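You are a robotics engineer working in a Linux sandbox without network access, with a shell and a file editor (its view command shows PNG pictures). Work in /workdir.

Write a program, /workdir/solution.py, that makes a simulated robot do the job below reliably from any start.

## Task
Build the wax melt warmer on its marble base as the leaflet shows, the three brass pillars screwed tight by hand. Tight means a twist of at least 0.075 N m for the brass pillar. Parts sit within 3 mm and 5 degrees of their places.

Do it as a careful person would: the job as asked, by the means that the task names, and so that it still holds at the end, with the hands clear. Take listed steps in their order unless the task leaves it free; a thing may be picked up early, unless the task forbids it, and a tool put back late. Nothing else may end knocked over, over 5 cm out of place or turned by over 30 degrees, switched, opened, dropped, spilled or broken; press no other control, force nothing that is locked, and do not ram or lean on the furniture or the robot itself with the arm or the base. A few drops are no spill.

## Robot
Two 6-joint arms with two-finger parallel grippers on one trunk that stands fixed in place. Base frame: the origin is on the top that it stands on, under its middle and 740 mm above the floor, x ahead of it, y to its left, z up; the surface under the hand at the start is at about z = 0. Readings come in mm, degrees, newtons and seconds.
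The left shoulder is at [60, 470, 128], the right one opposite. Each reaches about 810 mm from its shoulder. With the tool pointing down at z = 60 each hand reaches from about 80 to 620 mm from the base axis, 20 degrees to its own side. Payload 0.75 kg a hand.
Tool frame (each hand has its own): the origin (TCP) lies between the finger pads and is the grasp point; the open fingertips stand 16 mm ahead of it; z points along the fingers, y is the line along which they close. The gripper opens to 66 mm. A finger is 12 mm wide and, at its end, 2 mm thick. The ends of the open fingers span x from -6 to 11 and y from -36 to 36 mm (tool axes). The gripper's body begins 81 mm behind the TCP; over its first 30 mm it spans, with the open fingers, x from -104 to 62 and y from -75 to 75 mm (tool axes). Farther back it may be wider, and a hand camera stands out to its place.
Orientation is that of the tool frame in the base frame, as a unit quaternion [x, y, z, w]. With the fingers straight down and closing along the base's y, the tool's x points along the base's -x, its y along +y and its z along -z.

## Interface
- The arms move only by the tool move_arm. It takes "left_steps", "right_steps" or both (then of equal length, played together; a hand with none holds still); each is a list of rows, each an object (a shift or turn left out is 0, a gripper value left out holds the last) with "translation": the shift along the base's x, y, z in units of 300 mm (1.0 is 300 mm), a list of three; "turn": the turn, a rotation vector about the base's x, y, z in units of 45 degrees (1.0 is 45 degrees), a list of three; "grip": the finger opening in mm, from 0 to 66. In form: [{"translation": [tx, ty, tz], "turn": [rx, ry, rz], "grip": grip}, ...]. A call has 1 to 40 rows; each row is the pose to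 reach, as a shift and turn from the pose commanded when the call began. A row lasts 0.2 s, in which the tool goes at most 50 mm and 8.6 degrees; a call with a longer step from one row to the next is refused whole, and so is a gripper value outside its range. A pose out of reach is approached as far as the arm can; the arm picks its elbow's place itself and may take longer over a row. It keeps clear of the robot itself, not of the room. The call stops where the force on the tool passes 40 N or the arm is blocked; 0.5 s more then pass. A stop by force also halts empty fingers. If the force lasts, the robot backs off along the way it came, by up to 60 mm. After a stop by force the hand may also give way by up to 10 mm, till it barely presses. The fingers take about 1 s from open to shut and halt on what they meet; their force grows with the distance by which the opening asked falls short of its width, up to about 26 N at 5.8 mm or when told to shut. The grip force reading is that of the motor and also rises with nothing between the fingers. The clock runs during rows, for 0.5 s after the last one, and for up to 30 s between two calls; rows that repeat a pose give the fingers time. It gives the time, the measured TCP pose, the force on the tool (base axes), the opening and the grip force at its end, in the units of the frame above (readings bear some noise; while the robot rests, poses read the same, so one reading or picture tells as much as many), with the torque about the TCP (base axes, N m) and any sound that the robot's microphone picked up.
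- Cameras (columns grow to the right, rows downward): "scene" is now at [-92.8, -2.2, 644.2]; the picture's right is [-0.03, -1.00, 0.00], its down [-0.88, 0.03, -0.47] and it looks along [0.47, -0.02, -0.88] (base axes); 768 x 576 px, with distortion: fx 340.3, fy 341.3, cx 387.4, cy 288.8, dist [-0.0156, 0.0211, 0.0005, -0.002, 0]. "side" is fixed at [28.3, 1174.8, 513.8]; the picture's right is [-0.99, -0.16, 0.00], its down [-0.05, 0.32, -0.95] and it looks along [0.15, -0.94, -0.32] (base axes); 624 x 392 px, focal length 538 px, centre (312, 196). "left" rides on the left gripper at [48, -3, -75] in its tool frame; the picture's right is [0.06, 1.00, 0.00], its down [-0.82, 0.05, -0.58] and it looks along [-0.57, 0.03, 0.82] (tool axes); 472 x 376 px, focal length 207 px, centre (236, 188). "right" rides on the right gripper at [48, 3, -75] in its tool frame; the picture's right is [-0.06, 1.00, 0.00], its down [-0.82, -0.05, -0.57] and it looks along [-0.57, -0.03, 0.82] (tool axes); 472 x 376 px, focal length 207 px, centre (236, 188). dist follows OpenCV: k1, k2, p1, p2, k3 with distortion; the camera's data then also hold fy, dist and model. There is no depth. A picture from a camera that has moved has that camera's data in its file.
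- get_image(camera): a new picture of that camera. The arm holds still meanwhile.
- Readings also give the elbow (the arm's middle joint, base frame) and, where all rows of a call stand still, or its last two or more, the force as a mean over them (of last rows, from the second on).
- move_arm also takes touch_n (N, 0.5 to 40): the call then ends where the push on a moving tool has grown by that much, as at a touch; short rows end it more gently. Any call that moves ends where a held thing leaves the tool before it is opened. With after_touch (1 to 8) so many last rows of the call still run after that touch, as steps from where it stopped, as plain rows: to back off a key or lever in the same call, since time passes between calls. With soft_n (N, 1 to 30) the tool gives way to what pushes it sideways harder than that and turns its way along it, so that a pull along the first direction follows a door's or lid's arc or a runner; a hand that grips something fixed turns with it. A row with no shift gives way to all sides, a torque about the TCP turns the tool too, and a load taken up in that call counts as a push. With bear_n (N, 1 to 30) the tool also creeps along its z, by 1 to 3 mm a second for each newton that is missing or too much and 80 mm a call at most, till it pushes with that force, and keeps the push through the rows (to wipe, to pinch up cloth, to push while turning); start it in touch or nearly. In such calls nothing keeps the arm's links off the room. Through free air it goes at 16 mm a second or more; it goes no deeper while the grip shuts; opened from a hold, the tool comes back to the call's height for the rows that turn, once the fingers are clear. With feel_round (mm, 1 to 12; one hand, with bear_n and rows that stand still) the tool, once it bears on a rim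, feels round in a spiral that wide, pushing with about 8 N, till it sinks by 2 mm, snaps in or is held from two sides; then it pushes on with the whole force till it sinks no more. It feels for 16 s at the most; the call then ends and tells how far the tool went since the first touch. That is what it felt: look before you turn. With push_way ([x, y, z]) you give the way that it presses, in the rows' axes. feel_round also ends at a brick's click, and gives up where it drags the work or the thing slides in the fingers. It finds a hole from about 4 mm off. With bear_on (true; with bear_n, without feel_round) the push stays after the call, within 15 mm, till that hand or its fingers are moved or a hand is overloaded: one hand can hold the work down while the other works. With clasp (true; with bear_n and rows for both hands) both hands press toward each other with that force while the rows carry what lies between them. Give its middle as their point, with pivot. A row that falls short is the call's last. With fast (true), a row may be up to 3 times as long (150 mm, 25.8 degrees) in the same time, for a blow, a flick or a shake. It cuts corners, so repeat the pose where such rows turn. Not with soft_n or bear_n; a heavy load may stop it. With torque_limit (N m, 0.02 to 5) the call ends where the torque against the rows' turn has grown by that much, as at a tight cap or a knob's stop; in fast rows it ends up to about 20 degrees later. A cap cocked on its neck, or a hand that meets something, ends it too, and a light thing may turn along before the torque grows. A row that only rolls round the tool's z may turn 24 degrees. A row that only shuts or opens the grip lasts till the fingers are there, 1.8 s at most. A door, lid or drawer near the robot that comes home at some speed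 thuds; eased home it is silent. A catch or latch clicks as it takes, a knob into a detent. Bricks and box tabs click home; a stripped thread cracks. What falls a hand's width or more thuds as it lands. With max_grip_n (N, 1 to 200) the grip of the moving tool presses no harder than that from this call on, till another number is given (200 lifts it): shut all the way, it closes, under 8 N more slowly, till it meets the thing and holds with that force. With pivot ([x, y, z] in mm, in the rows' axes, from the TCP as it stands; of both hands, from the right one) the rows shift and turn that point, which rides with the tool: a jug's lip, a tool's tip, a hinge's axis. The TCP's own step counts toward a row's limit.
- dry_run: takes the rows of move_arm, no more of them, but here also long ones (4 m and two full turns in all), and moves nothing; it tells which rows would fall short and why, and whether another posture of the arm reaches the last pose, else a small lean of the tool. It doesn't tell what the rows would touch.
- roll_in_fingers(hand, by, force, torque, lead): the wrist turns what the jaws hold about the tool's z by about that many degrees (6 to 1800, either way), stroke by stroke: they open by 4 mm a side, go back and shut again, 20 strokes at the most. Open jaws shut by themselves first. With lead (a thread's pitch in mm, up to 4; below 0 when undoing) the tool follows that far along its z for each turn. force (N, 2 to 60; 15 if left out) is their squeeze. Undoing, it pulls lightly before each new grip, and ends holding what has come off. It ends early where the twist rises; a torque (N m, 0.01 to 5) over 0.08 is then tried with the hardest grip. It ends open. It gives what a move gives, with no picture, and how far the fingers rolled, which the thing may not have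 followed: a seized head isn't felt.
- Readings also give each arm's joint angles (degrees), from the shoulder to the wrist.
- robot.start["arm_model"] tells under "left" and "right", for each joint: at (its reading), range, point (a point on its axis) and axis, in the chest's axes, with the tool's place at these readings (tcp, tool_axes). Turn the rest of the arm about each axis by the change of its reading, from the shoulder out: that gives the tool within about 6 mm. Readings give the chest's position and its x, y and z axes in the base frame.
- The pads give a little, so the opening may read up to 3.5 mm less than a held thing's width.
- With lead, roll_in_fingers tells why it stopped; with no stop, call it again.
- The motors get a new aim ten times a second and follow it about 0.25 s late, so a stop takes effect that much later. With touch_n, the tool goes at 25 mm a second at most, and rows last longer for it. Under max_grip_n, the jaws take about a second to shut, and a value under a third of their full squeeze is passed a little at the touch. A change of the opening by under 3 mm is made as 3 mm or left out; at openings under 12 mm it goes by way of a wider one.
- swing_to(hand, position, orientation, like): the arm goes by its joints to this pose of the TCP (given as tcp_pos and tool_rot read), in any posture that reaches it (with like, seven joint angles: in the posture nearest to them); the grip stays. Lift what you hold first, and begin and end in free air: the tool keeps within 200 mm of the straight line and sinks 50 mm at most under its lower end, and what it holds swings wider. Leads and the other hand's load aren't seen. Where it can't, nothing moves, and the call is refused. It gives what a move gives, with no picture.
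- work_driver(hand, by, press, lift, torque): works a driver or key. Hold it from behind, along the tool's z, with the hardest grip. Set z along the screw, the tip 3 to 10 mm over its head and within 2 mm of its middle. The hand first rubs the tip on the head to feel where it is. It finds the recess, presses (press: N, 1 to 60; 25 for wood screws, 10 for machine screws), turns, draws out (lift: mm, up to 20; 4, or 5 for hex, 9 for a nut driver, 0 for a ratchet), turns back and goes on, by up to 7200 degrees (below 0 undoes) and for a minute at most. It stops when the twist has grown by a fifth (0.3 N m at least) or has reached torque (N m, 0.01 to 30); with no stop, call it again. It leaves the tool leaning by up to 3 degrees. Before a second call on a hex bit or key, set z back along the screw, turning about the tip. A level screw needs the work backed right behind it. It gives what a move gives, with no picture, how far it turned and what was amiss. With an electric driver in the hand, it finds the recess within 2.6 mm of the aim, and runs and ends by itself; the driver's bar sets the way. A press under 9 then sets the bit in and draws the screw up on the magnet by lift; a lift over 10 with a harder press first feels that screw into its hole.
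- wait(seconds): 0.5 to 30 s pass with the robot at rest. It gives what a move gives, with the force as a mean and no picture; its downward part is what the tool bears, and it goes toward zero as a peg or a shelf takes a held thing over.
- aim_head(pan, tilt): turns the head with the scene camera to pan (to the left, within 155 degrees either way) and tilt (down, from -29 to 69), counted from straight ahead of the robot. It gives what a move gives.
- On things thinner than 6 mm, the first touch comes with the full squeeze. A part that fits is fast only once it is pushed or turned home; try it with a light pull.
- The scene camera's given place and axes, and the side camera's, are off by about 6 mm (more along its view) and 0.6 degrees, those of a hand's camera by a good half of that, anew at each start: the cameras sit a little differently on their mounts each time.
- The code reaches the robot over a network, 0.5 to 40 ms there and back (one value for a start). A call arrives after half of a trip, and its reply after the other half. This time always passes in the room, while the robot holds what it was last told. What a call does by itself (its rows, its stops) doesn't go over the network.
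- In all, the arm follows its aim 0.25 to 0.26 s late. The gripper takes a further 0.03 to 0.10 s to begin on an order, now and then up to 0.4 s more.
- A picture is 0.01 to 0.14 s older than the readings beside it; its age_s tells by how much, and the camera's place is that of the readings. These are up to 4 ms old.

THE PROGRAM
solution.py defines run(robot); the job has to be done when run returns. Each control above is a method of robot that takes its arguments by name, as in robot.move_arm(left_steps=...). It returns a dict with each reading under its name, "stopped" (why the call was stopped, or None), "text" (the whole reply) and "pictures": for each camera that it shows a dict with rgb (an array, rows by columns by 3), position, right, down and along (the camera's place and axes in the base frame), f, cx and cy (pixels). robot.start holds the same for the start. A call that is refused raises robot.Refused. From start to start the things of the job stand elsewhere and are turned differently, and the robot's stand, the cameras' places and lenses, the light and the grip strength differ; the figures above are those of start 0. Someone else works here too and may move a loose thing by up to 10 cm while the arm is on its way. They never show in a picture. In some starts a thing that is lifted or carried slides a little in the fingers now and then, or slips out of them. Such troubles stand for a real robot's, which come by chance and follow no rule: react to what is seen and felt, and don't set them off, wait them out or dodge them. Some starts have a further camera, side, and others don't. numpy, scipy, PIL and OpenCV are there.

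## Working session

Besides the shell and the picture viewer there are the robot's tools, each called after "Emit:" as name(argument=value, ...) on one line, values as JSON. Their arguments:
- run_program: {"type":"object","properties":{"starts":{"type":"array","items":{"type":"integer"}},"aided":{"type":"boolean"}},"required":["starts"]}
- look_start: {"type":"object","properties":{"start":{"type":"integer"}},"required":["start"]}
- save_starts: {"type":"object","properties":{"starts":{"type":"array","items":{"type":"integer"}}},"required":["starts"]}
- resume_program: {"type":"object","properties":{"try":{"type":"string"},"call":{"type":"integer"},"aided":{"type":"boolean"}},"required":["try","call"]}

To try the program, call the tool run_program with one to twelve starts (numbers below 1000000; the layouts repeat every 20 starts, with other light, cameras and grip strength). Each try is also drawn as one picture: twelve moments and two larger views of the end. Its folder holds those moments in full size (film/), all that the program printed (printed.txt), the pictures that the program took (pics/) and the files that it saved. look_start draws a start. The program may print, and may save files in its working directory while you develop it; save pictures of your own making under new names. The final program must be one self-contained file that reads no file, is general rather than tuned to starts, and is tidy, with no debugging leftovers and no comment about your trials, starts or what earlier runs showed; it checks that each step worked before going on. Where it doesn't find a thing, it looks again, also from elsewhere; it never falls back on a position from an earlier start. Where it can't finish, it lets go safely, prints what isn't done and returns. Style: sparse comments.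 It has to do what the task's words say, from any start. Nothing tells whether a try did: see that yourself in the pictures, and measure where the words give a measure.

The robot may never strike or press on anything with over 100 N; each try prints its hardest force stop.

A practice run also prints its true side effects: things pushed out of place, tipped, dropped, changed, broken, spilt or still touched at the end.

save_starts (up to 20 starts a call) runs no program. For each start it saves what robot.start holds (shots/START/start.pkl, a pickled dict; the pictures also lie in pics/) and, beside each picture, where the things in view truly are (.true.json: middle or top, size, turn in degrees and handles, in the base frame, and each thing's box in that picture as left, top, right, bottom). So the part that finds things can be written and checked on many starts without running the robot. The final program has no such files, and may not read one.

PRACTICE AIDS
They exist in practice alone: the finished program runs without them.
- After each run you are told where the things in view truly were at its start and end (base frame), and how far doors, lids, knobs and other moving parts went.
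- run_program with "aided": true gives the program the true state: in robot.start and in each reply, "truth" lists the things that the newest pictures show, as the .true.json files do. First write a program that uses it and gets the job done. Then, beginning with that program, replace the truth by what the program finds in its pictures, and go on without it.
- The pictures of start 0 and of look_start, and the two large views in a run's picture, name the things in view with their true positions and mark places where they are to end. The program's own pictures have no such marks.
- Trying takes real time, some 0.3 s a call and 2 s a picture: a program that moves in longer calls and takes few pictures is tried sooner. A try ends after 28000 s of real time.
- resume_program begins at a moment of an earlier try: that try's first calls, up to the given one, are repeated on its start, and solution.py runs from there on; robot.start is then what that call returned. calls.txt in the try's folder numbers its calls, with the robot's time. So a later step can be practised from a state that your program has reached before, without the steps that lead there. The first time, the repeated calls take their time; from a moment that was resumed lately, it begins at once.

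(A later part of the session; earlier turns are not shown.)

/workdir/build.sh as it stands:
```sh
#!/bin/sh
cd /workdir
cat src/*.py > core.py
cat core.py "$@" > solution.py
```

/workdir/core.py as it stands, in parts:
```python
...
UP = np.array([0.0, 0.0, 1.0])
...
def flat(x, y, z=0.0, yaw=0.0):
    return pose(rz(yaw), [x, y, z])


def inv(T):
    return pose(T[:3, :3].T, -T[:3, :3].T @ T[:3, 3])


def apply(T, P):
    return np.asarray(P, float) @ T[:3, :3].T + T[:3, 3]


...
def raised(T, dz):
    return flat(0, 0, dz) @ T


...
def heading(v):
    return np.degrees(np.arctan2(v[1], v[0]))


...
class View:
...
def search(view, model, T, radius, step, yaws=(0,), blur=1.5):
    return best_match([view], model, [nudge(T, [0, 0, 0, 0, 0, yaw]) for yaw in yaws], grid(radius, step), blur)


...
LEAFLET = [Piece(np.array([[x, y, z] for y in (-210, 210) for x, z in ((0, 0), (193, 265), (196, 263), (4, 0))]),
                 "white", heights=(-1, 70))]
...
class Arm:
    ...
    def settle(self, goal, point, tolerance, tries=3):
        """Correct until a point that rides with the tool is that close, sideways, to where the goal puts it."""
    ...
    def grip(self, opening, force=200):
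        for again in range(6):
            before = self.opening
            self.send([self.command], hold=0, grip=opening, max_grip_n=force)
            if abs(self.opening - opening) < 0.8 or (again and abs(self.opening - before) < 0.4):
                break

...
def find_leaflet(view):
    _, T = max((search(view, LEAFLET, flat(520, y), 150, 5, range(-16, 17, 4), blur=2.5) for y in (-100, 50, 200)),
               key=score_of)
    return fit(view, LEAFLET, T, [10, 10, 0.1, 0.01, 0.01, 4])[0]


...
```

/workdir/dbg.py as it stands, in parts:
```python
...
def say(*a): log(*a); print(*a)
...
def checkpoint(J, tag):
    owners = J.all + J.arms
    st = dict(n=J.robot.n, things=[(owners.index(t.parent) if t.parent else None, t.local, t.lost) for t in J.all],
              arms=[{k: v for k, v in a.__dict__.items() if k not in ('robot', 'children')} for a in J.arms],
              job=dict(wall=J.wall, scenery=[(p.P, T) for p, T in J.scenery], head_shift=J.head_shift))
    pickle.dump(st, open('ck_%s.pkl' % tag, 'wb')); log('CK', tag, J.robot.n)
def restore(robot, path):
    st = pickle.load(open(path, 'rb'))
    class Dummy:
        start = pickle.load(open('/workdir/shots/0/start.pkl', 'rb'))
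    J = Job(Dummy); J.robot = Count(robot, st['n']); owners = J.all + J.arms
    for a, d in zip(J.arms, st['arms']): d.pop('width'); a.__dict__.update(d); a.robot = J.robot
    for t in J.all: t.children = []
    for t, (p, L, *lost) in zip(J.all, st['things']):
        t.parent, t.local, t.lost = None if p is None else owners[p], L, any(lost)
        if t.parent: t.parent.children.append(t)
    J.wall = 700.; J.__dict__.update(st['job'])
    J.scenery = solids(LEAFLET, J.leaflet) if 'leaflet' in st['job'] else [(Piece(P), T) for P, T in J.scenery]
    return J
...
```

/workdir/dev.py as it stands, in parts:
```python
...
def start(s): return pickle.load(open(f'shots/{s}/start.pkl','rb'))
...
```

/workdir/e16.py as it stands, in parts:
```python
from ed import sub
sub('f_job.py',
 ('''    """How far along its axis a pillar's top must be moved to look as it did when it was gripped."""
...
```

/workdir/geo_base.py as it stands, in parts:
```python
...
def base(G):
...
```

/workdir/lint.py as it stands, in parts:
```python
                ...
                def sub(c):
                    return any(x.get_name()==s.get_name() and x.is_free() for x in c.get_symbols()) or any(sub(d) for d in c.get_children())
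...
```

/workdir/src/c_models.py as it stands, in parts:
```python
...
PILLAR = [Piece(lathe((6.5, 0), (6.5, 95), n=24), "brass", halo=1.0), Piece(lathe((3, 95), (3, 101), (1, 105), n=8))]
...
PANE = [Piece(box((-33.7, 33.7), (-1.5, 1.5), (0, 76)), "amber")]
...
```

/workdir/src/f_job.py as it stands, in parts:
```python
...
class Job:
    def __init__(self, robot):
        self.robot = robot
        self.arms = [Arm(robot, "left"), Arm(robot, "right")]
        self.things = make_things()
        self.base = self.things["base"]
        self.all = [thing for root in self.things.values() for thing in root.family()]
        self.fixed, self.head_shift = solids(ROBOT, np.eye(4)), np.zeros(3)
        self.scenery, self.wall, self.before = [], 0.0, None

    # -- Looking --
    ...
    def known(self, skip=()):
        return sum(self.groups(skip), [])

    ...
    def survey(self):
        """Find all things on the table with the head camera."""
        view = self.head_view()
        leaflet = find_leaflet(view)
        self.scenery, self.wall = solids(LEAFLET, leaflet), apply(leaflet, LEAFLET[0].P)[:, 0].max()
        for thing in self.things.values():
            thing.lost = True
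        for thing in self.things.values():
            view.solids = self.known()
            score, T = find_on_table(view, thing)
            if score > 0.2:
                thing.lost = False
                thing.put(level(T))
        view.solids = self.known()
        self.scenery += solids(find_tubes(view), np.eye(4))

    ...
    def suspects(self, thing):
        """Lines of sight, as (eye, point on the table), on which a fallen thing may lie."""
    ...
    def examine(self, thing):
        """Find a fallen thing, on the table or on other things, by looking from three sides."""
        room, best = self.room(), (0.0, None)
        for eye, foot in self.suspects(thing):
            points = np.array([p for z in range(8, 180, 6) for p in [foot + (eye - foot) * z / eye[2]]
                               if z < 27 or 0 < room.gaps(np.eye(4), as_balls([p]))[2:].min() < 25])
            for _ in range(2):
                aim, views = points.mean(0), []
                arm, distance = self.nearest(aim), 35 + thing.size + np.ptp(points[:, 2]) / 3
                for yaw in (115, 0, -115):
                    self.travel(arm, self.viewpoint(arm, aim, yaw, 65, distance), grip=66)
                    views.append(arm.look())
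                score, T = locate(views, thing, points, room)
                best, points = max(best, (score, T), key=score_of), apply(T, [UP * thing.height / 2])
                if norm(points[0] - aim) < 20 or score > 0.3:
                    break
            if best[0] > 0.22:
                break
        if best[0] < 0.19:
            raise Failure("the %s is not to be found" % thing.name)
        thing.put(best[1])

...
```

View /workdir/v/a.png

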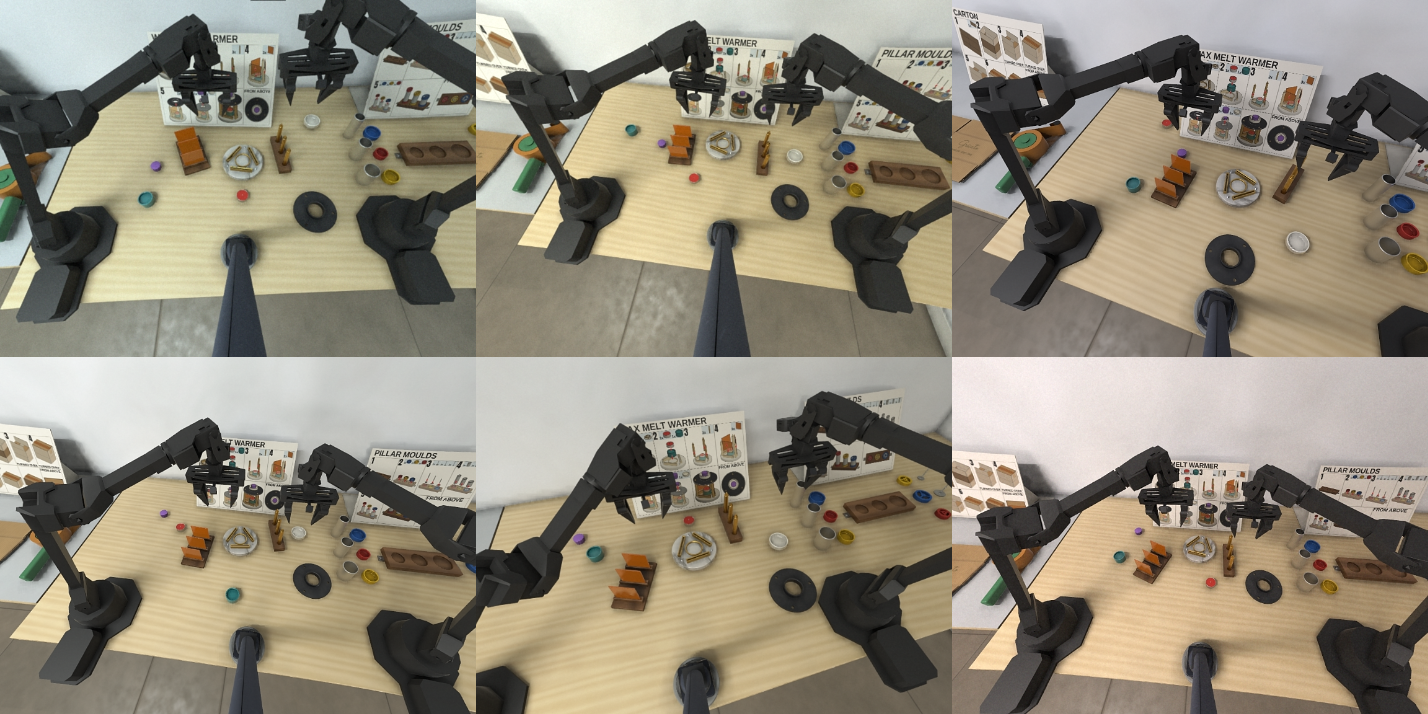

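```bash
cd /workdir && ./build.sh dbg.py && python3 - <<'E'
import json,glob,pickle
from core import *
np.set_printoptions(suppress=True,precision=0,linewidth=200)
for s in range(20):
    j=json.load(open(glob.glob('/workdir/shots/%d/pics/*scene.true.json'%s)[0]))
    if s==0: print(type(j), str(j)[:500])
    st=pickle.load(open('shots/%d/start.pkl'%s,'rb')); v=View(st['pictures']['scene'])
    L=find_leaflet(v)
    sc,L2=max((search(v,LEAFLET,L@flat(0,y),100,5,[0],blur=2.5) for y in (-600,-750,-900)),key=score_of)
    th=j if isinstance(j,list) else j['things']
    P={t['name']:np.array(t.get('middle') or t.get('top') or [0,0,0]) for t in th}
    mine=np.array([p for n,p in P.items() if any(k in n for k in('holder','light','dish','wax','plate','pillar block','pane','marble'))])
    loc=apply(inv(L),mine)
    print(s,L[:2,3],'%.0f'%heading(L[:,0]),'second %.2f'%sc,(inv(L)@L2)[:2,3],'mine',mine[:,:2].min(0),mine[:,:2].max(0),'in leaflet frame',loc[:,:2].min(0),loc[:,:2].max(0))
E
```

```text
<class 'dict'> {'time_s': 0.0, 'things': [{'name': 'marble warmer base', 'centre': [308.0, -23.0, 15.0], 'size': [140.0, 140.0, 30.0], 'yaw': -100.0, 'tilt': 0, 'foot_top_z': [0.0, 30.0], 'box': [359, 233, 423, 291]}, {'name': 'teal tealight holder', 'centre': [176.0, 288.0, 13.0], 'size': [46.0, 46.0, 26.0], 'yaw': 151.0, 'tilt': 0, 'foot_top_z': [0.0, 26.0], 'box': [222, 309, 250, 335]}, {'name': 'red night light', 'centre': [179.0, -16.0, 11.0], 'size': [38.0, 38.0, 21.0], 'yaw': -87.0, 'tilt': 0, 'foot_top
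0 [491.  75.] -3 second 0.48 [  67. -776.] mine [0 0] [0 0] in leaflet frame [-486. -104.] [-486. -104.]
1 [550. 149.] 0 second 0.28 [   0. -505.] mine [0 0] [0 0] in leaflet frame [-550. -147.] [-550. -147.]
2 [508.   8.] -4 second 0.53 [  69. -735.] mine [0 0] [0 0] in leaflet frame [-507.  -45.] [-507.  -45.]
3 [505.  27.] 1 second 0.44 [ -21. -660.] mine [0 0] [0 0] in leaflet frame [-505.  -22.] [-505.  -22.]
4 [537.  68.] -0 second 0.44 [  -1. -510.] mine [0 0] [0 0] in leaflet frame [-536.  -73.] [-536.  -73.]
5 [505.  -0.] -0 second 0.43 [   0. -640.] mine [0 0] [0 0] in leaflet frame [-505.   -0.] [-505.   -0.]
6 [531. 121.] 6 second 0.25 [  43. -670.] mine [0 0] [0 0] in leaflet frame [-541.  -68.] [-541.  -68.]
7 [524.  70.] 3 second 0.24 [ -23. -564.] mine [0 0] [0 0] in leaflet frame [-527.  -41.] [-527.  -41.]
8 [473.  58.] -1 second 0.45 [  20. -630.] mine [0 0] [0 0] in leaflet frame [-473.  -63.] [-473.  -63.]
9 [510. -22.] 9 second 0.28 [ -70. -713.] mine [0 0] [0 0] in leaflet frame [-500.  102.] [-500.  102.]
10 [492. 129.] 0 second 0.40 [   5. -720.] mine [0 0] [0 0] in leaflet frame [-492. -128.] [-492. -128.]
11 [527.  28.] -0 second 0.40 [   5. -655.] mine [0 0] [0 0] in leaflet frame [-527.  -28.] [-527.  -28.]
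12 [564.  81.] -1 second 0.43 [   6. -650.] mine [0 0] [0 0] in leaflet frame [-563.  -87.] [-563.  -87.]
13 [479.  -1.] 1 second 0.54 [  -9. -670.] mine [0 0] [0 0] in leaflet frame [-479.    7.] [-479.    7.]
14 [504.  -3.] 2 second 0.55 [ -22. -674.] mine [0 0] [0 0] in leaflet frame [-504.   17.] [-504.   17.]
15 [ 548. -112.] -1 second 0.51 [  15. -620.] mine [0 0] [0 0] in leaflet frame [-551.   99.] [-551.   99.]
16 [535.  68.] 1 second 0.42 [  -6. -655.] mine [0 0] [0 0] in leaflet frame [-536.  -62.] [-536.  -62.]
17 [491.  12.] 1 second 0.47 [  -1. -645.] mine [0 0] [0 0] in leaflet frame [-491.   -4.] [-491.   -4.]
18 [539.  32.] -1 second 0.40 [  14. -670.] mine [0 0] [0 0] in leaflet frame [-539.  -38.] [-539.  -38.]
19 [490. 119.] 3 second 0.46 [ -26. -699.] mine [0 0] [0 0] in leaflet frame [-496.  -92.] [-496.  -92.]
```

```bash
cd /workdir && python3 - <<'E'
import json,glob,pickle
from core import *
np.set_printoptions(suppress=True,precision=0,linewidth=200)
for s in range(20):
    j=json.load(open(glob.glob('/workdir/shots/%d/pics/*scene.true.json'%s)[0]))
    st=pickle.load(open('shots/%d/start.pkl'%s,'rb')); v=View(st['pictures']['scene'])
    L=find_leaflet(v)
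    P={t['name']:np.array(t['centre']) for t in j['things']}
    if s==0: print(list(P))
    mine=np.array([p for n,p in P.items() if any(k in n for k in('holder','light','dish','wax melt','plate','block','pane','marble'))])
    d=mine[:,:2]-L[:2,3]; k=np.argmin(d[:,1]); far=d[d[:,1]<-200]
    other={n[:14]:(p[:2]-L[:2,3]) for n,p in P.items() if 'leaf' in n or 'mould' in n and '1' in n}
    print(s,'y range',mine[:,1].min(),mine[:,1].max(),'rightmost rel',d[k],'backmost at right',far[np.argmax(far[:,0])] if len(far) else None,other)
E
```

```text
['marble warmer base', 'teal tealight holder', 'red night light', 'amber pane', 'black top plate', 'white melt dish', 'purple wax melt', 'brass pillar', 'pane stand', 'warmer leaflet', 'pillar block', 'medium mould tube']
0 y range -301.0 288.0 rightmost rel [  -9. -376.] backmost at right [  -9. -376.] {'warmer leaflet': array([ 87., -12.])}
1 y range -145.0 390.0 rightmost rel [-148. -294.] backmost at right [-148. -294.] {}
2 y range -355.0 305.0 rightmost rel [-217. -363.] backmost at right [ -49. -283.] {}
3 y range -251.0 436.0 rightmost rel [-160. -278.] backmost at right [-160. -278.] {'warmer leaflet': array([95.,  7.])}
4 y range -193.0 366.0 rightmost rel [-178. -261.] backmost at right [-178. -261.] {}
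5 y range -227.0 417.0 rightmost rel [-199. -227.] backmost at right [ -61. -222.] {'warmer leaflet': array([92.,  3.])}
6 y range -156.0 465.0 rightmost rel [  29. -277.] backmost at right [  29. -277.] {'warmer leaflet': array([89.,  6.])}
7 y range -172.0 354.0 rightmost rel [-288. -242.] backmost at right [ -89. -202.] {'warmer leaflet': array([113.,   8.])}
8 y range -219.0 348.0 rightmost rel [-124. -277.] backmost at right [  11. -275.] {}
9 y range -279.0 301.0 rightmost rel [  18. -257.] backmost at right [  18. -257.] {'warmer leaflet': array([97., 24.])}
10 y range -186.0 382.0 rightmost rel [-182. -315.] backmost at right [ -19. -293.] {}
11 y range -256.0 390.0 rightmost rel [ -81. -284.] backmost at right [ -81. -284.] {}
12 y range -212.0 430.0 rightmost rel [-322. -293.] backmost at right [-119. -252.] {}
13 y range -288.0 290.0 rightmost rel [ -82. -287.] backmost at right [ -82. -287.] {'warmer leaflet': array([120.,  -5.])}
14 y range -282.0 360.0 rightmost rel [-230. -279.] backmost at right [-230. -279.] {}
15 y range -343.0 280.0 rightmost rel [-229. -231.] backmost at right [-229. -231.] {}
16 y range -184.0 457.0 rightmost rel [-335. -252.] backmost at right [-335. -252.] {}
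17 y range -245.0 370.0 rightmost rel [-232. -257.] backmost at right [-232. -257.] {'warmer leaflet': array([95., -6.])}
18 y range -260.0 354.0 rightmost rel [  76. -292.] backmost at right [  76. -292.] {}
19 y range -234.0 452.0 rightmost rel [  37. -353.] backmost at right [  37. -353.] {}
```

```bash
cd /workdir && python3 - <<'E'
from ed import sub
sub('f_job.py',("""        self.scenery, self.wall, self.before = [], 0.0, None
""","""        self.scenery, self.wall, self.border, self.before = [], 0.0, 0.0, None
"""),("""        for thing in self.things.values():
            thing.lost = True
        for thing in self.things.values():
            view.solids = self.known()
""","""        self.border = leaflet[1, 3] - 400  # the next job's things stand to the right of this
        for thing in self.things.values():
            thing.lost = True
        for thing in self.things.values():
            view.solids = self.known()
"""),("""        for eye, foot in self.suspects(thing):
            points =""","""        for eye, foot in self.suspects(thing):
            if foot[1] < self.border:
                continue
            points ="""))
E
sed -i 's/job=dict(wall=J.wall,/job=dict(wall=J.wall, border=J.border,/; s/J.wall = 700.;/J.wall = 700.; J.border = -380.;/' dbg.py
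cat > xslide2.py <<'E'

_pick0 = Job.pick
RNG = []
def _pick(J, arm, thing, grasp):
    if not RNG: RNG.append(np.random.default_rng(int(J.base.T[0, 3] * 1000)))
    if thing.model is PILLAR or thing.model is PANE:
        d = RNG[0].uniform(8, 27) if thing.model is PILLAR else RNG[0].uniform(4, 16)
        def move(*g, **k):
            del arm.move
            T = arm.T; arm.grip(thing.width + 10); arm.move(raised(T, d), speed=50); arm.settle(raised(T, d), T[:3, 3] + UP * d, 0.7); arm.grip(0)
            say('  INJECT', thing.name, '%.1f' % (arm.T[2, 3] - T[2, 3]), arm.opening)
            return arm.move(raised(arm.T, 22), **k)
        arm.move = move
    try: _pick0(J, arm, thing, grasp)
    finally: arm.__dict__.pop('move', None)
Job.pick = _pick
_steps = Job.steps
Job.steps = lambda J: _steps(J)[:9]
E
./build.sh dbg.py xslide2.py; python3 lint.py | grep -v "unused local\|in top"
```

```text
stored never loaded set()
self loads never stored set()
max line 120
```

Emit:
run_program(starts=[9,14,3,17,6,11])

```text
start 9: the program ran to its end; ended at 699 s after 377 calls; force stops 0; side effects: none; picture: runs/050_start9/film.png
truly, at the start (base frame, mm): marble warmer base middle [364.0, 34.0, 15.0], turned -71.0 degrees; teal tealight holder middle [193.0, 91.0, 13.0], turned 98.0 degrees; red night light middle [185.0, 251.0, 11.0], turned 49.0 degrees; amber pane middle [291.0, 201.0, 48.0], turned -86.0 degrees; amber pane middle [340.0, 205.0, 48.0], turned -86.0 degrees; amber pane middle [390.0, 208.0, 48.0], turned -86.0 degrees; black top plate middle [145.0, -211.0, 9.0], turned 82.0 degrees; white melt dish middle [528.0, -279.0, 11.0], turned 140.0 degrees; purple wax melt middle [483.0, 301.0, 10.0], turned -152.0 degrees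; brass pillar middle [293.0, -98.0, 59.0], turned -95.0 degrees; brass pillar middle [342.0, -102.0, 59.0], turned -95.0 degrees; brass pillar middle [392.0, -106.0, 59.0], turned -95.0 degrees; pane stand middle [340.0, 205.0, 12.0], turned -86.0 degrees; pillar block middle [342.0, -102.0, 11.0], turned -95.0 degrees; warmer leaflet middle [607.0, 2.0, 133.0], turned -81.0 degrees; wide mould tube middle [278.0, -380.0, 31.0], turned -90.0 degrees
truly, at the end (base frame, mm): marble warmer base middle [363.0, 36.0, 15.0], turned -73.0 degrees; teal tealight holder middle [362.0, 36.0, 31.0], turned 117.0 degrees; red night light middle [363.0, 36.0, 48.0], turned 52.0 degrees; amber pane middle [391.0, 10.0, 56.0], turned -132.0 degrees; amber pane middle [372.0, 74.0, 56.0], turned -13.0 degrees; amber pane middle [325.0, 25.0, 56.0], turned -73.0 degrees; black top plate middle [145.0, -211.0, 9.0], turned 82.0 degrees; white melt dish middle [528.0, -279.0, 11.0], turned 140.0 degrees; purple wax melt middle [483.0, 301.0, 10.0], turned -152.0 degrees; brass pillar middle [416.0, 53.0, 71.0], turned -86.0 degrees; brass pillar middle [321.0, 74.0, 71.0], turned -69.0 degrees; brass pillar middle [350.0, -18.0, 71.0], turned -88.0 degrees; wide mould tube middle [278.0, -380.0, 31.0], turned -90.0 degrees; yellow mould foot middle [278.0, -470.0, 10.0], turned -90.0 degrees; medium mould tube middle [373.0, -380.0, 40.0], turned -90.0 degrees; red mould foot middle [373.0, -470.0, 10.0], turned -90.0 degrees
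  INJECT brass pillar 11.3 12.9
  SLID t194 c86 f54 brass pillar [ 5.2 -0.1 10.8 -0.   0.6  0. ]
  INJECT brass pillar 10.3 12.9
  SLID t310 c158 f74 brass pillar [ 3.5  0.3  9.9 -0.4 -0.3  0.1]
  INJECT brass pillar 16.8 12.9
  SLID t434 c236 f97 brass pillar [ 3.6  0.2 17.6 -0.3  0.8  0. ]
  INJECT amber pane 14.9 1.7
  SLID t557 c312 f116 amber pane [ 2.8 -0.  13.7 -0.   0.  -0. ]
  INJECT amber pane 8.1 1.7
  SLID t609 c338 f124 amber pane [ 1.8  0.   5.8  0.  -0.   0. ]
  INJECT amber pane 16.0 1.7
  SLID t666 c364 f132 amber pane [ 4.   0.  16.6  0.   0.   0. ]
  SLID t668 c366 f133 amber pane [ 0.3  0.   4.5 -0.   0.5 -0. ]
  TROUBLE t689 c375 f137 None 65.7 [379.9  41.6 132.7]
hol lig pil pil pil pan 0.64 0.30 pan 0.63 0.32 pan 0.67 0.32 [1098, 1106, 1094]

start 14: the program ran to its end; ended at 775 s after 409 calls; force stops 0; side effects: none; picture: runs/050_start14/film.png
truly, at the start (base frame, mm): marble warmer base middle [318.0, -20.0, 15.0], turned -90.0 degrees; teal tealight holder middle [187.0, 15.0, 13.0], turned 93.0 degrees; red night light middle [119.0, 196.0, 11.0], turned -10.0 degrees; amber pane middle [284.0, 151.0, 48.0], turned -108.0 degrees; amber pane middle [331.0, 136.0, 48.0], turned -108.0 degrees; amber pane middle [379.0, 120.0, 48.0], turned -108.0 degrees; black top plate middle [274.0, -282.0, 9.0], turned -172.0 degrees; white melt dish middle [437.0, -1.0, 11.0], turned 6.0 degrees; purple wax melt middle [319.0, 360.0, 10.0], turned 11.0 degrees; brass pillar middle [171.0, -161.0, 59.0], turned -86.0 degrees; brass pillar middle [221.0, -157.0, 59.0], turned -86.0 degrees; brass pillar middle [271.0, -154.0, 59.0], turned -86.0 degrees; pane stand middle [331.0, 136.0, 12.0], turned -108.0 degrees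; slim mould tube middle [418.0, -430.0, 50.0], turned -90.0 degrees; medium mould tube middle [323.0, -430.0, 40.0], turned -90.0 degrees; wide mould tube middle [228.0, -430.0, 31.0], turned -90.0 degrees
truly, at the end (base frame, mm): marble warmer base middle [307.0, -34.0, 15.0], turned -94.0 degrees; teal tealight holder middle [307.0, -35.0, 31.0], turned 75.0 degrees; red night light middle [307.0, -34.0, 48.0], turned 48.0 degrees; amber pane middle [325.0, -71.0, 56.0], turned -154.0 degrees; amber pane middle [329.0, -2.0, 56.0], turned -33.0 degrees; amber pane middle [268.0, -32.0, 56.0], turned -93.0 degrees; black top plate middle [274.0, -282.0, 9.0], turned -172.0 degrees; white melt dish middle [437.0, -1.0, 11.0], turned 6.0 degrees; purple wax melt middle [319.0, 360.0, 10.0], turned 11.0 degrees; brass pillar middle [276.0, -81.0, 71.0], turned -122.0 degrees; brass pillar middle [363.0, -38.0, 71.0], turned -79.0 degrees; brass pillar middle [282.0, 16.0, 71.0], turned -49.0 degrees; medium mould tube middle [323.0, -430.0, 40.0], turned -90.0 degrees; wide mould tube middle [228.0, -430.0, 31.0], turned -90.0 degrees; slim mould tube middle [418.0, -430.0, 50.0], turned -90.0 degrees; red mould foot middle [323.0, -520.0, 10.0], turned -90.0 degrees
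  INJECT brass pillar 21.7 13.0
  SLID t202 c87 f55 brass pillar [ 0.5  0.6 22.  -0.4  0.2  0. ]
  INJECT brass pillar 17.9 13.0
  SLID t323 c166 f75 brass pillar [ 1.   0.5 19.  -0.3  0.7  0. ]
  INJECT brass pillar 13.1 13.0
  SLID t430 c239 f95 brass pillar [ 0.2 -0.  14.  -0.2  0.2 -0. ]
  INJECT amber pane 10.5 1.8
  SLID t561 c319 f113 amber pane [ 2.3  0.   8.8 -0.  -0.  -0. ]
  TROUBLE t583 c328 f118 the amber pane needs another grasp 66.0 [321.6 -34.4 134. ]
  INJECT amber pane 10.4 1.8
  SLID t622 c344 f121 amber pane [ 0.8  0.  10.5  0.   0.   0. ]
  INJECT amber pane 7.9 1.8
  SLID t684 c371 f129 amber pane [ 1.5  0.   6.4 -0.  -0.   0. ]
  INJECT amber pane 7.7 1.8
  SLID t739 c396 f137 amber pane [ 1.9  0.   5.8 -0.   0.  -0. ]
  TROUBLE t764 c407 f142 None 65.8 [321.4 -35.3 133.3]
hol lig pil pil pil pan 0.68 0.33 pan 0.64 0.30 pan 0.63 0.32 pan 0.68 0.34 [1083, 1110, 1121]

start 3: the program ran to its end; ended at 712 s after 385 calls; force stops 0; side effects: none; picture: runs/050_start3/film.png
truly, at the start (base frame, mm): marble warmer base middle [367.0, 40.0, 15.0], turned 10.0 degrees; teal tealight holder middle [390.0, 436.0, 13.0], turned 77.0 degrees; red night light middle [199.0, 130.0, 11.0], turned -129.0 degrees; amber pane middle [281.0, 202.0, 48.0], turned -89.0 degrees; amber pane middle [331.0, 203.0, 48.0], turned -89.0 degrees; amber pane middle [381.0, 204.0, 48.0], turned -89.0 degrees; black top plate middle [156.0, -229.0, 9.0], turned -171.0 degrees; white melt dish middle [345.0, -251.0, 11.0], turned -130.0 degrees; purple wax melt middle [339.0, 291.0, 10.0], turned 91.0 degrees; brass pillar middle [275.0, -125.0, 59.0], turned -91.0 degrees; brass pillar middle [325.0, -126.0, 59.0], turned -91.0 degrees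; brass pillar middle [375.0, -127.0, 59.0], turned -91.0 degrees; pillar block middle [325.0, -126.0, 11.0], turned -91.0 degrees; pane stand middle [331.0, 203.0, 12.0], turned -89.0 degrees; warmer leaflet middle [600.0, 34.0, 133.0], turned -89.0 degrees; medium mould tube middle [323.0, -380.0, 40.0], turned -90.0 degrees
truly, at the end (base frame, mm): marble warmer base middle [373.0, 53.0, 15.0], turned 13.0 degrees; teal tealight holder middle [373.0, 53.0, 31.0], turned 30.0 degrees; red night light middle [374.0, 53.0, 48.0], turned -102.0 degrees; amber pane middle [382.0, 15.0, 56.0], turned 13.0 degrees; amber pane middle [335.0, 63.0, 56.0], turned -107.0 degrees; amber pane middle [402.0, 79.0, 56.0], turned -47.0 degrees; black top plate middle [156.0, -229.0, 9.0], turned -171.0 degrees; white melt dish middle [345.0, -251.0, 11.0], turned -130.0 degrees; purple wax melt middle [339.0, 291.0, 10.0], turned 91.0 degrees; brass pillar middle [360.0, 107.0, 71.0], turned -78.0 degrees; brass pillar middle [426.0, 36.0, 71.0], turned -91.0 degrees; brass pillar middle [332.0, 14.0, 71.0], turned -76.0 degrees; medium mould tube middle [323.0, -380.0, 40.0], turned -90.0 degrees; red mould foot middle [323.0, -470.0, 10.0], turned -90.0 degrees; wide mould tube middle [228.0, -380.0, 31.0], turned -90.0 degrees; yellow mould foot middle [228.0, -470.0, 10.0], turned -90.0 degrees
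  INJECT brass pillar 20.2 13.0
  SLID t195 c86 f55 brass pillar [ 8.7 -0.8 20.2  0.5  0.3 -0.2]
  INJECT brass pillar 8.0 13.0
  SLID t311 c160 f75 brass pillar [ 2.6  0.5  7.6 -0.4 -0.3  0.2]
  INJECT brass pillar 18.5 12.9
  SLID t442 c244 f98 brass pillar [ 4.6 -0.3 19.  -0.1  1.3  0. ]
  INJECT amber pane 5.2 1.8
  SLID t566 c319 f116 amber pane [ 1.5 -0.   3.8  0.  -0.   0. ]
  INJECT amber pane 4.9 1.8
  SLID t617 c346 f124 amber pane [ 1.9  0.   3.3  0.  -0.   0. ]
  INJECT amber pane 13.4 1.8
  SLID t682 c373 f132 amber pane [ 3.5  0.  12.1 -0.   0.  -0. ]
  TROUBLE t705 c384 f137 None 66.0 [357.2  45.8 132.2]
hol lig pil pil pil pan 0.67 0.31 pan 0.62 0.40 pan 0.65 0.34 [1099, 1084, 1091]

start 17: the program ran to its end; ended at 693 s after 369 calls; force stops 0; side effects: none; picture: runs/050_start17/film.png
truly, at the start (base frame, mm): marble warmer base middle [303.0, 45.0, 15.0], turned -83.0 degrees; teal tealight holder middle [467.0, 370.0, 13.0], turned 2.0 degrees; red night light middle [303.0, 358.0, 11.0], turned -118.0 degrees; amber pane middle [243.0, 197.0, 48.0], turned -62.0 degrees; amber pane middle [287.0, 220.0, 48.0], turned -62.0 degrees; amber pane middle [332.0, 244.0, 48.0], turned -62.0 degrees; black top plate middle [259.0, -245.0, 9.0], turned -75.0 degrees; white melt dish middle [400.0, -176.0, 11.0], turned 108.0 degrees; purple wax melt middle [413.0, 162.0, 10.0], turned -101.0 degrees; brass pillar middle [235.0, -93.0, 59.0], turned -83.0 degrees; brass pillar middle [285.0, -87.0, 59.0], turned -83.0 degrees; brass pillar middle [335.0, -80.0, 59.0], turned -83.0 degrees; pane stand middle [287.0, 220.0, 12.0], turned -62.0 degrees; pillar block middle [285.0, -87.0, 11.0], turned -83.0 degrees;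 warmer leaflet middle [586.0, 6.0, 133.0], turned -89.0 degrees; medium mould tube middle [323.0, -380.0, 40.0], turned -90.0 degrees
truly, at the end (base frame, mm): marble warmer base middle [302.0, 43.0, 15.0], turned -84.0 degrees; teal tealight holder middle [302.0, 42.0, 31.0], turned -36.0 degrees; red night light middle [301.0, 42.0, 48.0], turned -154.0 degrees; amber pane middle [325.0, 11.0, 56.0], turned -143.0 degrees; amber pane middle [317.0, 77.0, 56.0], turned -24.0 degrees; amber pane middle [264.0, 38.0, 56.0], turned -84.0 degrees; black top plate middle [259.0, -245.0, 9.0], turned -75.0 degrees; white melt dish middle [400.0, -176.0, 11.0], turned 108.0 degrees; purple wax melt middle [413.0, 162.0, 10.0], turned -101.0 degrees; brass pillar middle [357.0, 49.0, 71.0], turned -84.0 degrees; brass pillar middle [268.0, 88.0, 71.0], turned -69.0 degrees; brass pillar middle [279.0, -9.0, 71.0], turned -84.0 degrees; medium mould tube middle [323.0, -380.0, 40.0], turned -90.0 degrees; red mould foot middle [323.0, -470.0, 10.0], turned -90.0 degrees; yellow mould foot middle [228.0, -470.0, 10.0], turned -90.0 degrees; wide mould tube middle [228.0, -380.0, 31.0], turned -90.0 degrees
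  INJECT brass pillar 12.6 13.0
  SLID t188 c83 f55 brass pillar [ 5.7 -0.1 12.3  0.1  0.6 -0. ]
  INJECT brass pillar 26.4 13.0
  SLID t307 c154 f75 brass pillar [ 9.8 -0.8 26.8  0.2 -0.6 -0.1]
  INJECT brass pillar 18.0 13.0
  SLID t448 c240 f98 brass pillar [ 0.5  0.4 20.  -0.5  0.3 -0. ]
  INJECT amber pane 12.1 1.9
  SLID t562 c314 f120 amber pane [ 3.3  0.  10.1 -0.   0.  -0. ]
  INJECT amber pane 13.1 1.9
  SLID t609 c336 f128 amber pane [ 4.   0.  12.1  0.  -0.   0. ]
  INJECT amber pane 12.1 1.9
  SLID t661 c359 f136 amber pane [ 3.5  0.   9.6 -0.  -0.5 -0. ]
  TROUBLE t682 c367 f141 None 65.5 [321.7  49.1 131.9]
hol lig pil pil pil pan 0.62 0.35 pan 0.65 0.35 pan 0.65 0.35 [1094, 1100, 1080]

start 6: the program ran to its end; ended at 662 s after 346 calls; force stops 0; side effects: none; picture: runs/050_start6/film.png
truly, at the start (base frame, mm): marble warmer base middle [344.0, 127.0, 15.0], turned -80.0 degrees; teal tealight holder middle [191.0, 368.0, 13.0], turned -70.0 degrees; red night light middle [214.0, 455.0, 11.0], turned 174.0 degrees; amber pane middle [327.0, 331.0, 48.0], turned -102.0 degrees; amber pane middle [376.0, 321.0, 48.0], turned -102.0 degrees; amber pane middle [425.0, 311.0, 48.0], turned -102.0 degrees; black top plate middle [241.0, -146.0, 9.0], turned -94.0 degrees; white melt dish middle [560.0, -156.0, 11.0], turned -121.0 degrees; purple wax melt middle [391.0, 465.0, 10.0], turned 39.0 degrees; brass pillar middle [254.0, -14.0, 59.0], turned -88.0 degrees; brass pillar middle [304.0, -12.0, 59.0], turned -88.0 degrees; brass pillar middle [354.0, -11.0, 59.0], turned -88.0 degrees; pane stand middle [376.0, 321.0, 12.0], turned -102.0 degrees; pillar block middle [304.0, -12.0, 11.0], turned -88.0 degrees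; warmer leaflet middle [620.0, 127.0, 133.0], turned -84.0 degrees; wide mould tube middle [278.0, -280.0, 31.0], turned -90.0 degrees
truly, at the end (base frame, mm): marble warmer base middle [343.0, 134.0, 15.0], turned -79.0 degrees; teal tealight holder middle [343.0, 133.0, 31.0], turned -63.0 degrees; red night light middle [344.0, 133.0, 48.0], turned 110.0 degrees; amber pane middle [369.0, 105.0, 56.0], turned -139.0 degrees; amber pane middle [356.0, 170.0, 56.0], turned -19.0 degrees; amber pane middle [305.0, 126.0, 56.0], turned -78.0 degrees; black top plate middle [241.0, -146.0, 9.0], turned -94.0 degrees; white melt dish middle [560.0, -156.0, 11.0], turned -121.0 degrees; purple wax melt middle [391.0, 465.0, 10.0], turned 39.0 degrees; brass pillar middle [398.0, 145.0, 71.0], turned -135.0 degrees; brass pillar middle [325.0, 81.0, 71.0], turned -124.0 degrees; brass pillar middle [306.0, 176.0, 71.0], turned -81.0 degrees; yellow mould foot middle [278.0, -370.0, 10.0], turned -90.0 degrees; red mould foot middle [373.0, -370.0, 10.0], turned -90.0 degrees; wide mould tube middle [278.0, -280.0, 31.0], turned -90.0 degrees; medium mould tube middle [373.0, -280.0, 40.0], turned -90.0 degrees
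  TROUBLE t103 c33 f25 the teal holder is not where it was 66.0 [190.9 361.1  69.3]
  FOUND teal holder [209.2 267.4   0. ] False
  INJECT brass pillar 13.7 12.9
  SLID t201 c84 f58 brass pillar [ 0.9  0.6 13.5 -0.3  0.6  0. ]
  INJECT brass pillar 24.2 13.0
  SLID t314 c156 f78 brass pillar [ 0.8  0.9 25.5 -0.5  0.5  0. ]
  INJECT brass pillar 22.7 13.0
  SLID t417 c224 f98 brass pillar [ 3.1 -0.1 21.8 -0.1 -0.1  0. ]
  INJECT amber pane 11.0 1.8
  SLID t528 c294 f116 amber pane [ 2.5  0.   9.2 -0.   0.  -0. ]
  INJECT amber pane 7.2 1.8
  SLID t575 c314 f124 amber pane [ 2.8  0.   4.7 -0.  -0.   0. ]
  INJECT amber pane 15.6 1.8
  SLID t629 c335 f132 amber pane [ 3.6  0.  13.6  0.   0.   0. ]
  TROUBLE t652 c344 f137 None 65.5 [353.4 135.9 131.9]
hol lig pil pil pil pan 0.65 0.28 pan 0.65 0.31 pan 0.66 0.33 [1110, 1090, 1097]

start 11: the program ran to its end; ended at 904 s after 432 calls; force stops 0; side effects: none; picture: runs/050_start11/film.png
truly, at the start (base frame, mm): marble warmer base middle [405.0, 27.0, 15.0], turned -79.0 degrees; teal tealight holder middle [582.0, 390.0, 13.0], turned -112.0 degrees; red night light middle [119.0, 302.0, 11.0], turned -25.0 degrees; amber pane middle [259.0, 212.0, 48.0], turned -98.0 degrees; amber pane middle [309.0, 206.0, 48.0], turned -98.0 degrees; amber pane middle [358.0, 199.0, 48.0], turned -98.0 degrees; black top plate middle [206.0, -134.0, 9.0], turned -112.0 degrees; white melt dish middle [446.0, -256.0, 11.0], turned 169.0 degrees; purple wax melt middle [486.0, 247.0, 10.0], turned 17.0 degrees; brass pillar middle [366.0, -141.0, 59.0], turned -90.0 degrees; brass pillar middle [416.0, -141.0, 59.0], turned -90.0 degrees; brass pillar middle [466.0, -141.0, 59.0], turned -90.0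 degrees; pillar block middle [416.0, -141.0, 11.0], turned -90.0 degrees; pane stand middle [309.0, 206.0, 12.0], turned -98.0 degrees; medium mould tube middle [373.0, -380.0, 40.0], turned -90.0 degrees; wide mould tube middle [278.0, -380.0, 31.0], turned -90.0 degrees
truly, at the end (base frame, mm): marble warmer base middle [404.0, 22.0, 15.0], turned -78.0 degrees; teal tealight holder middle [404.0, 22.0, 31.0], turned -146.0 degrees; red night light middle [405.0, 22.0, 48.0], turned 1.0 degrees; amber pane middle [430.0, -7.0, 56.0], turned -138.0 degrees; amber pane middle [416.0, 59.0, 56.0], turned -18.0 degrees; amber pane middle [365.0, 14.0, 56.0], turned -78.0 degrees; black top plate middle [206.0, -134.0, 9.0], turned -112.0 degrees; white melt dish middle [446.0, -256.0, 11.0], turned 169.0 degrees; purple wax melt middle [486.0, 247.0, 10.0], turned 17.0 degrees; brass pillar middle [458.0, 34.0, 71.0], turned -78.0 degrees; brass pillar middle [366.0, 64.0, 71.0], turned -78.0 degrees; brass pillar middle [386.0, -31.0, 71.0], turned -78.0 degrees; wide mould tube middle [278.0, -380.0, 31.0], turned -90.0 degrees; yellow mould foot middle [278.0, -470.0, 10.0], turned -90.0 degrees; medium mould tube middle [373.0, -380.0, 40.0], turned -90.0 degrees; red mould foot middle [373.0, -470.0, 10.0], turned -90.0 degrees
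  TROUBLE t100 c33 f25 the teal holder has moved 65.9 [575.5 378.8  70.4]
  INJECT brass pillar 22.7 13.0
  SLID t209 c89 f57 brass pillar [10.   0.4 20.2 -0.1 -0.9  0. ]
  INJECT brass pillar 15.3 13.0
  SLID t438 c188 f84 brass pillar [ 5.2  0.3 15.1 -0.  -0.5  0. ]
  INJECT brass pillar 26.4 13.0
  SLID t564 c265 f107 brass pillar [ 4.8  0.3 26.1  0.1  0.8  0. ]
  INJECT amber pane 6.9 1.9
  SLID t697 c345 f125 amber pane [ 2.8  0.   5.7  0.  -0.   0. ]
  TROUBLE t721 c355 f130 the amber pane needs another grasp 65.9 [419.8  24.1 132.8]
  INJECT amber pane 7.2 1.9
  SLID t763 c374 f133 amber pane [ 2.8  0.   7.  -0.   0.   0. ]
  INJECT amber pane 7.0 1.9
  SLID t820 c399 f141 amber pane [ 2.1  0.   4.3  0.  -0.5  0. ]
  INJECT amber pane 12.8 1.9
  SLID t873 c422 f149 amber pane [ 2.3  0.  11.3  0.   0.   0. ]
  TROUBLE t894 c430 f154 None 65.6 [418.5  24.7 133.3]
hol lig pil pil pil pan 0.65 0.34 pan 0.63 0.30 pan 0.64 0.34 pan 0.65 0.36 [1102, 1110, 1109]
```

```bash
cd /workdir && rm -rf src_v5 && cp -r src src_v5 && ./build.sh dbg.py && python3 lint.py | grep -v "unused local\|in top"; grep -c INJECT solution.py; ls runs | tail -3
```

```text
stored never loaded set()
self loads never stored set()
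max line 120
0
050_start3
050_start6
050_start9
```

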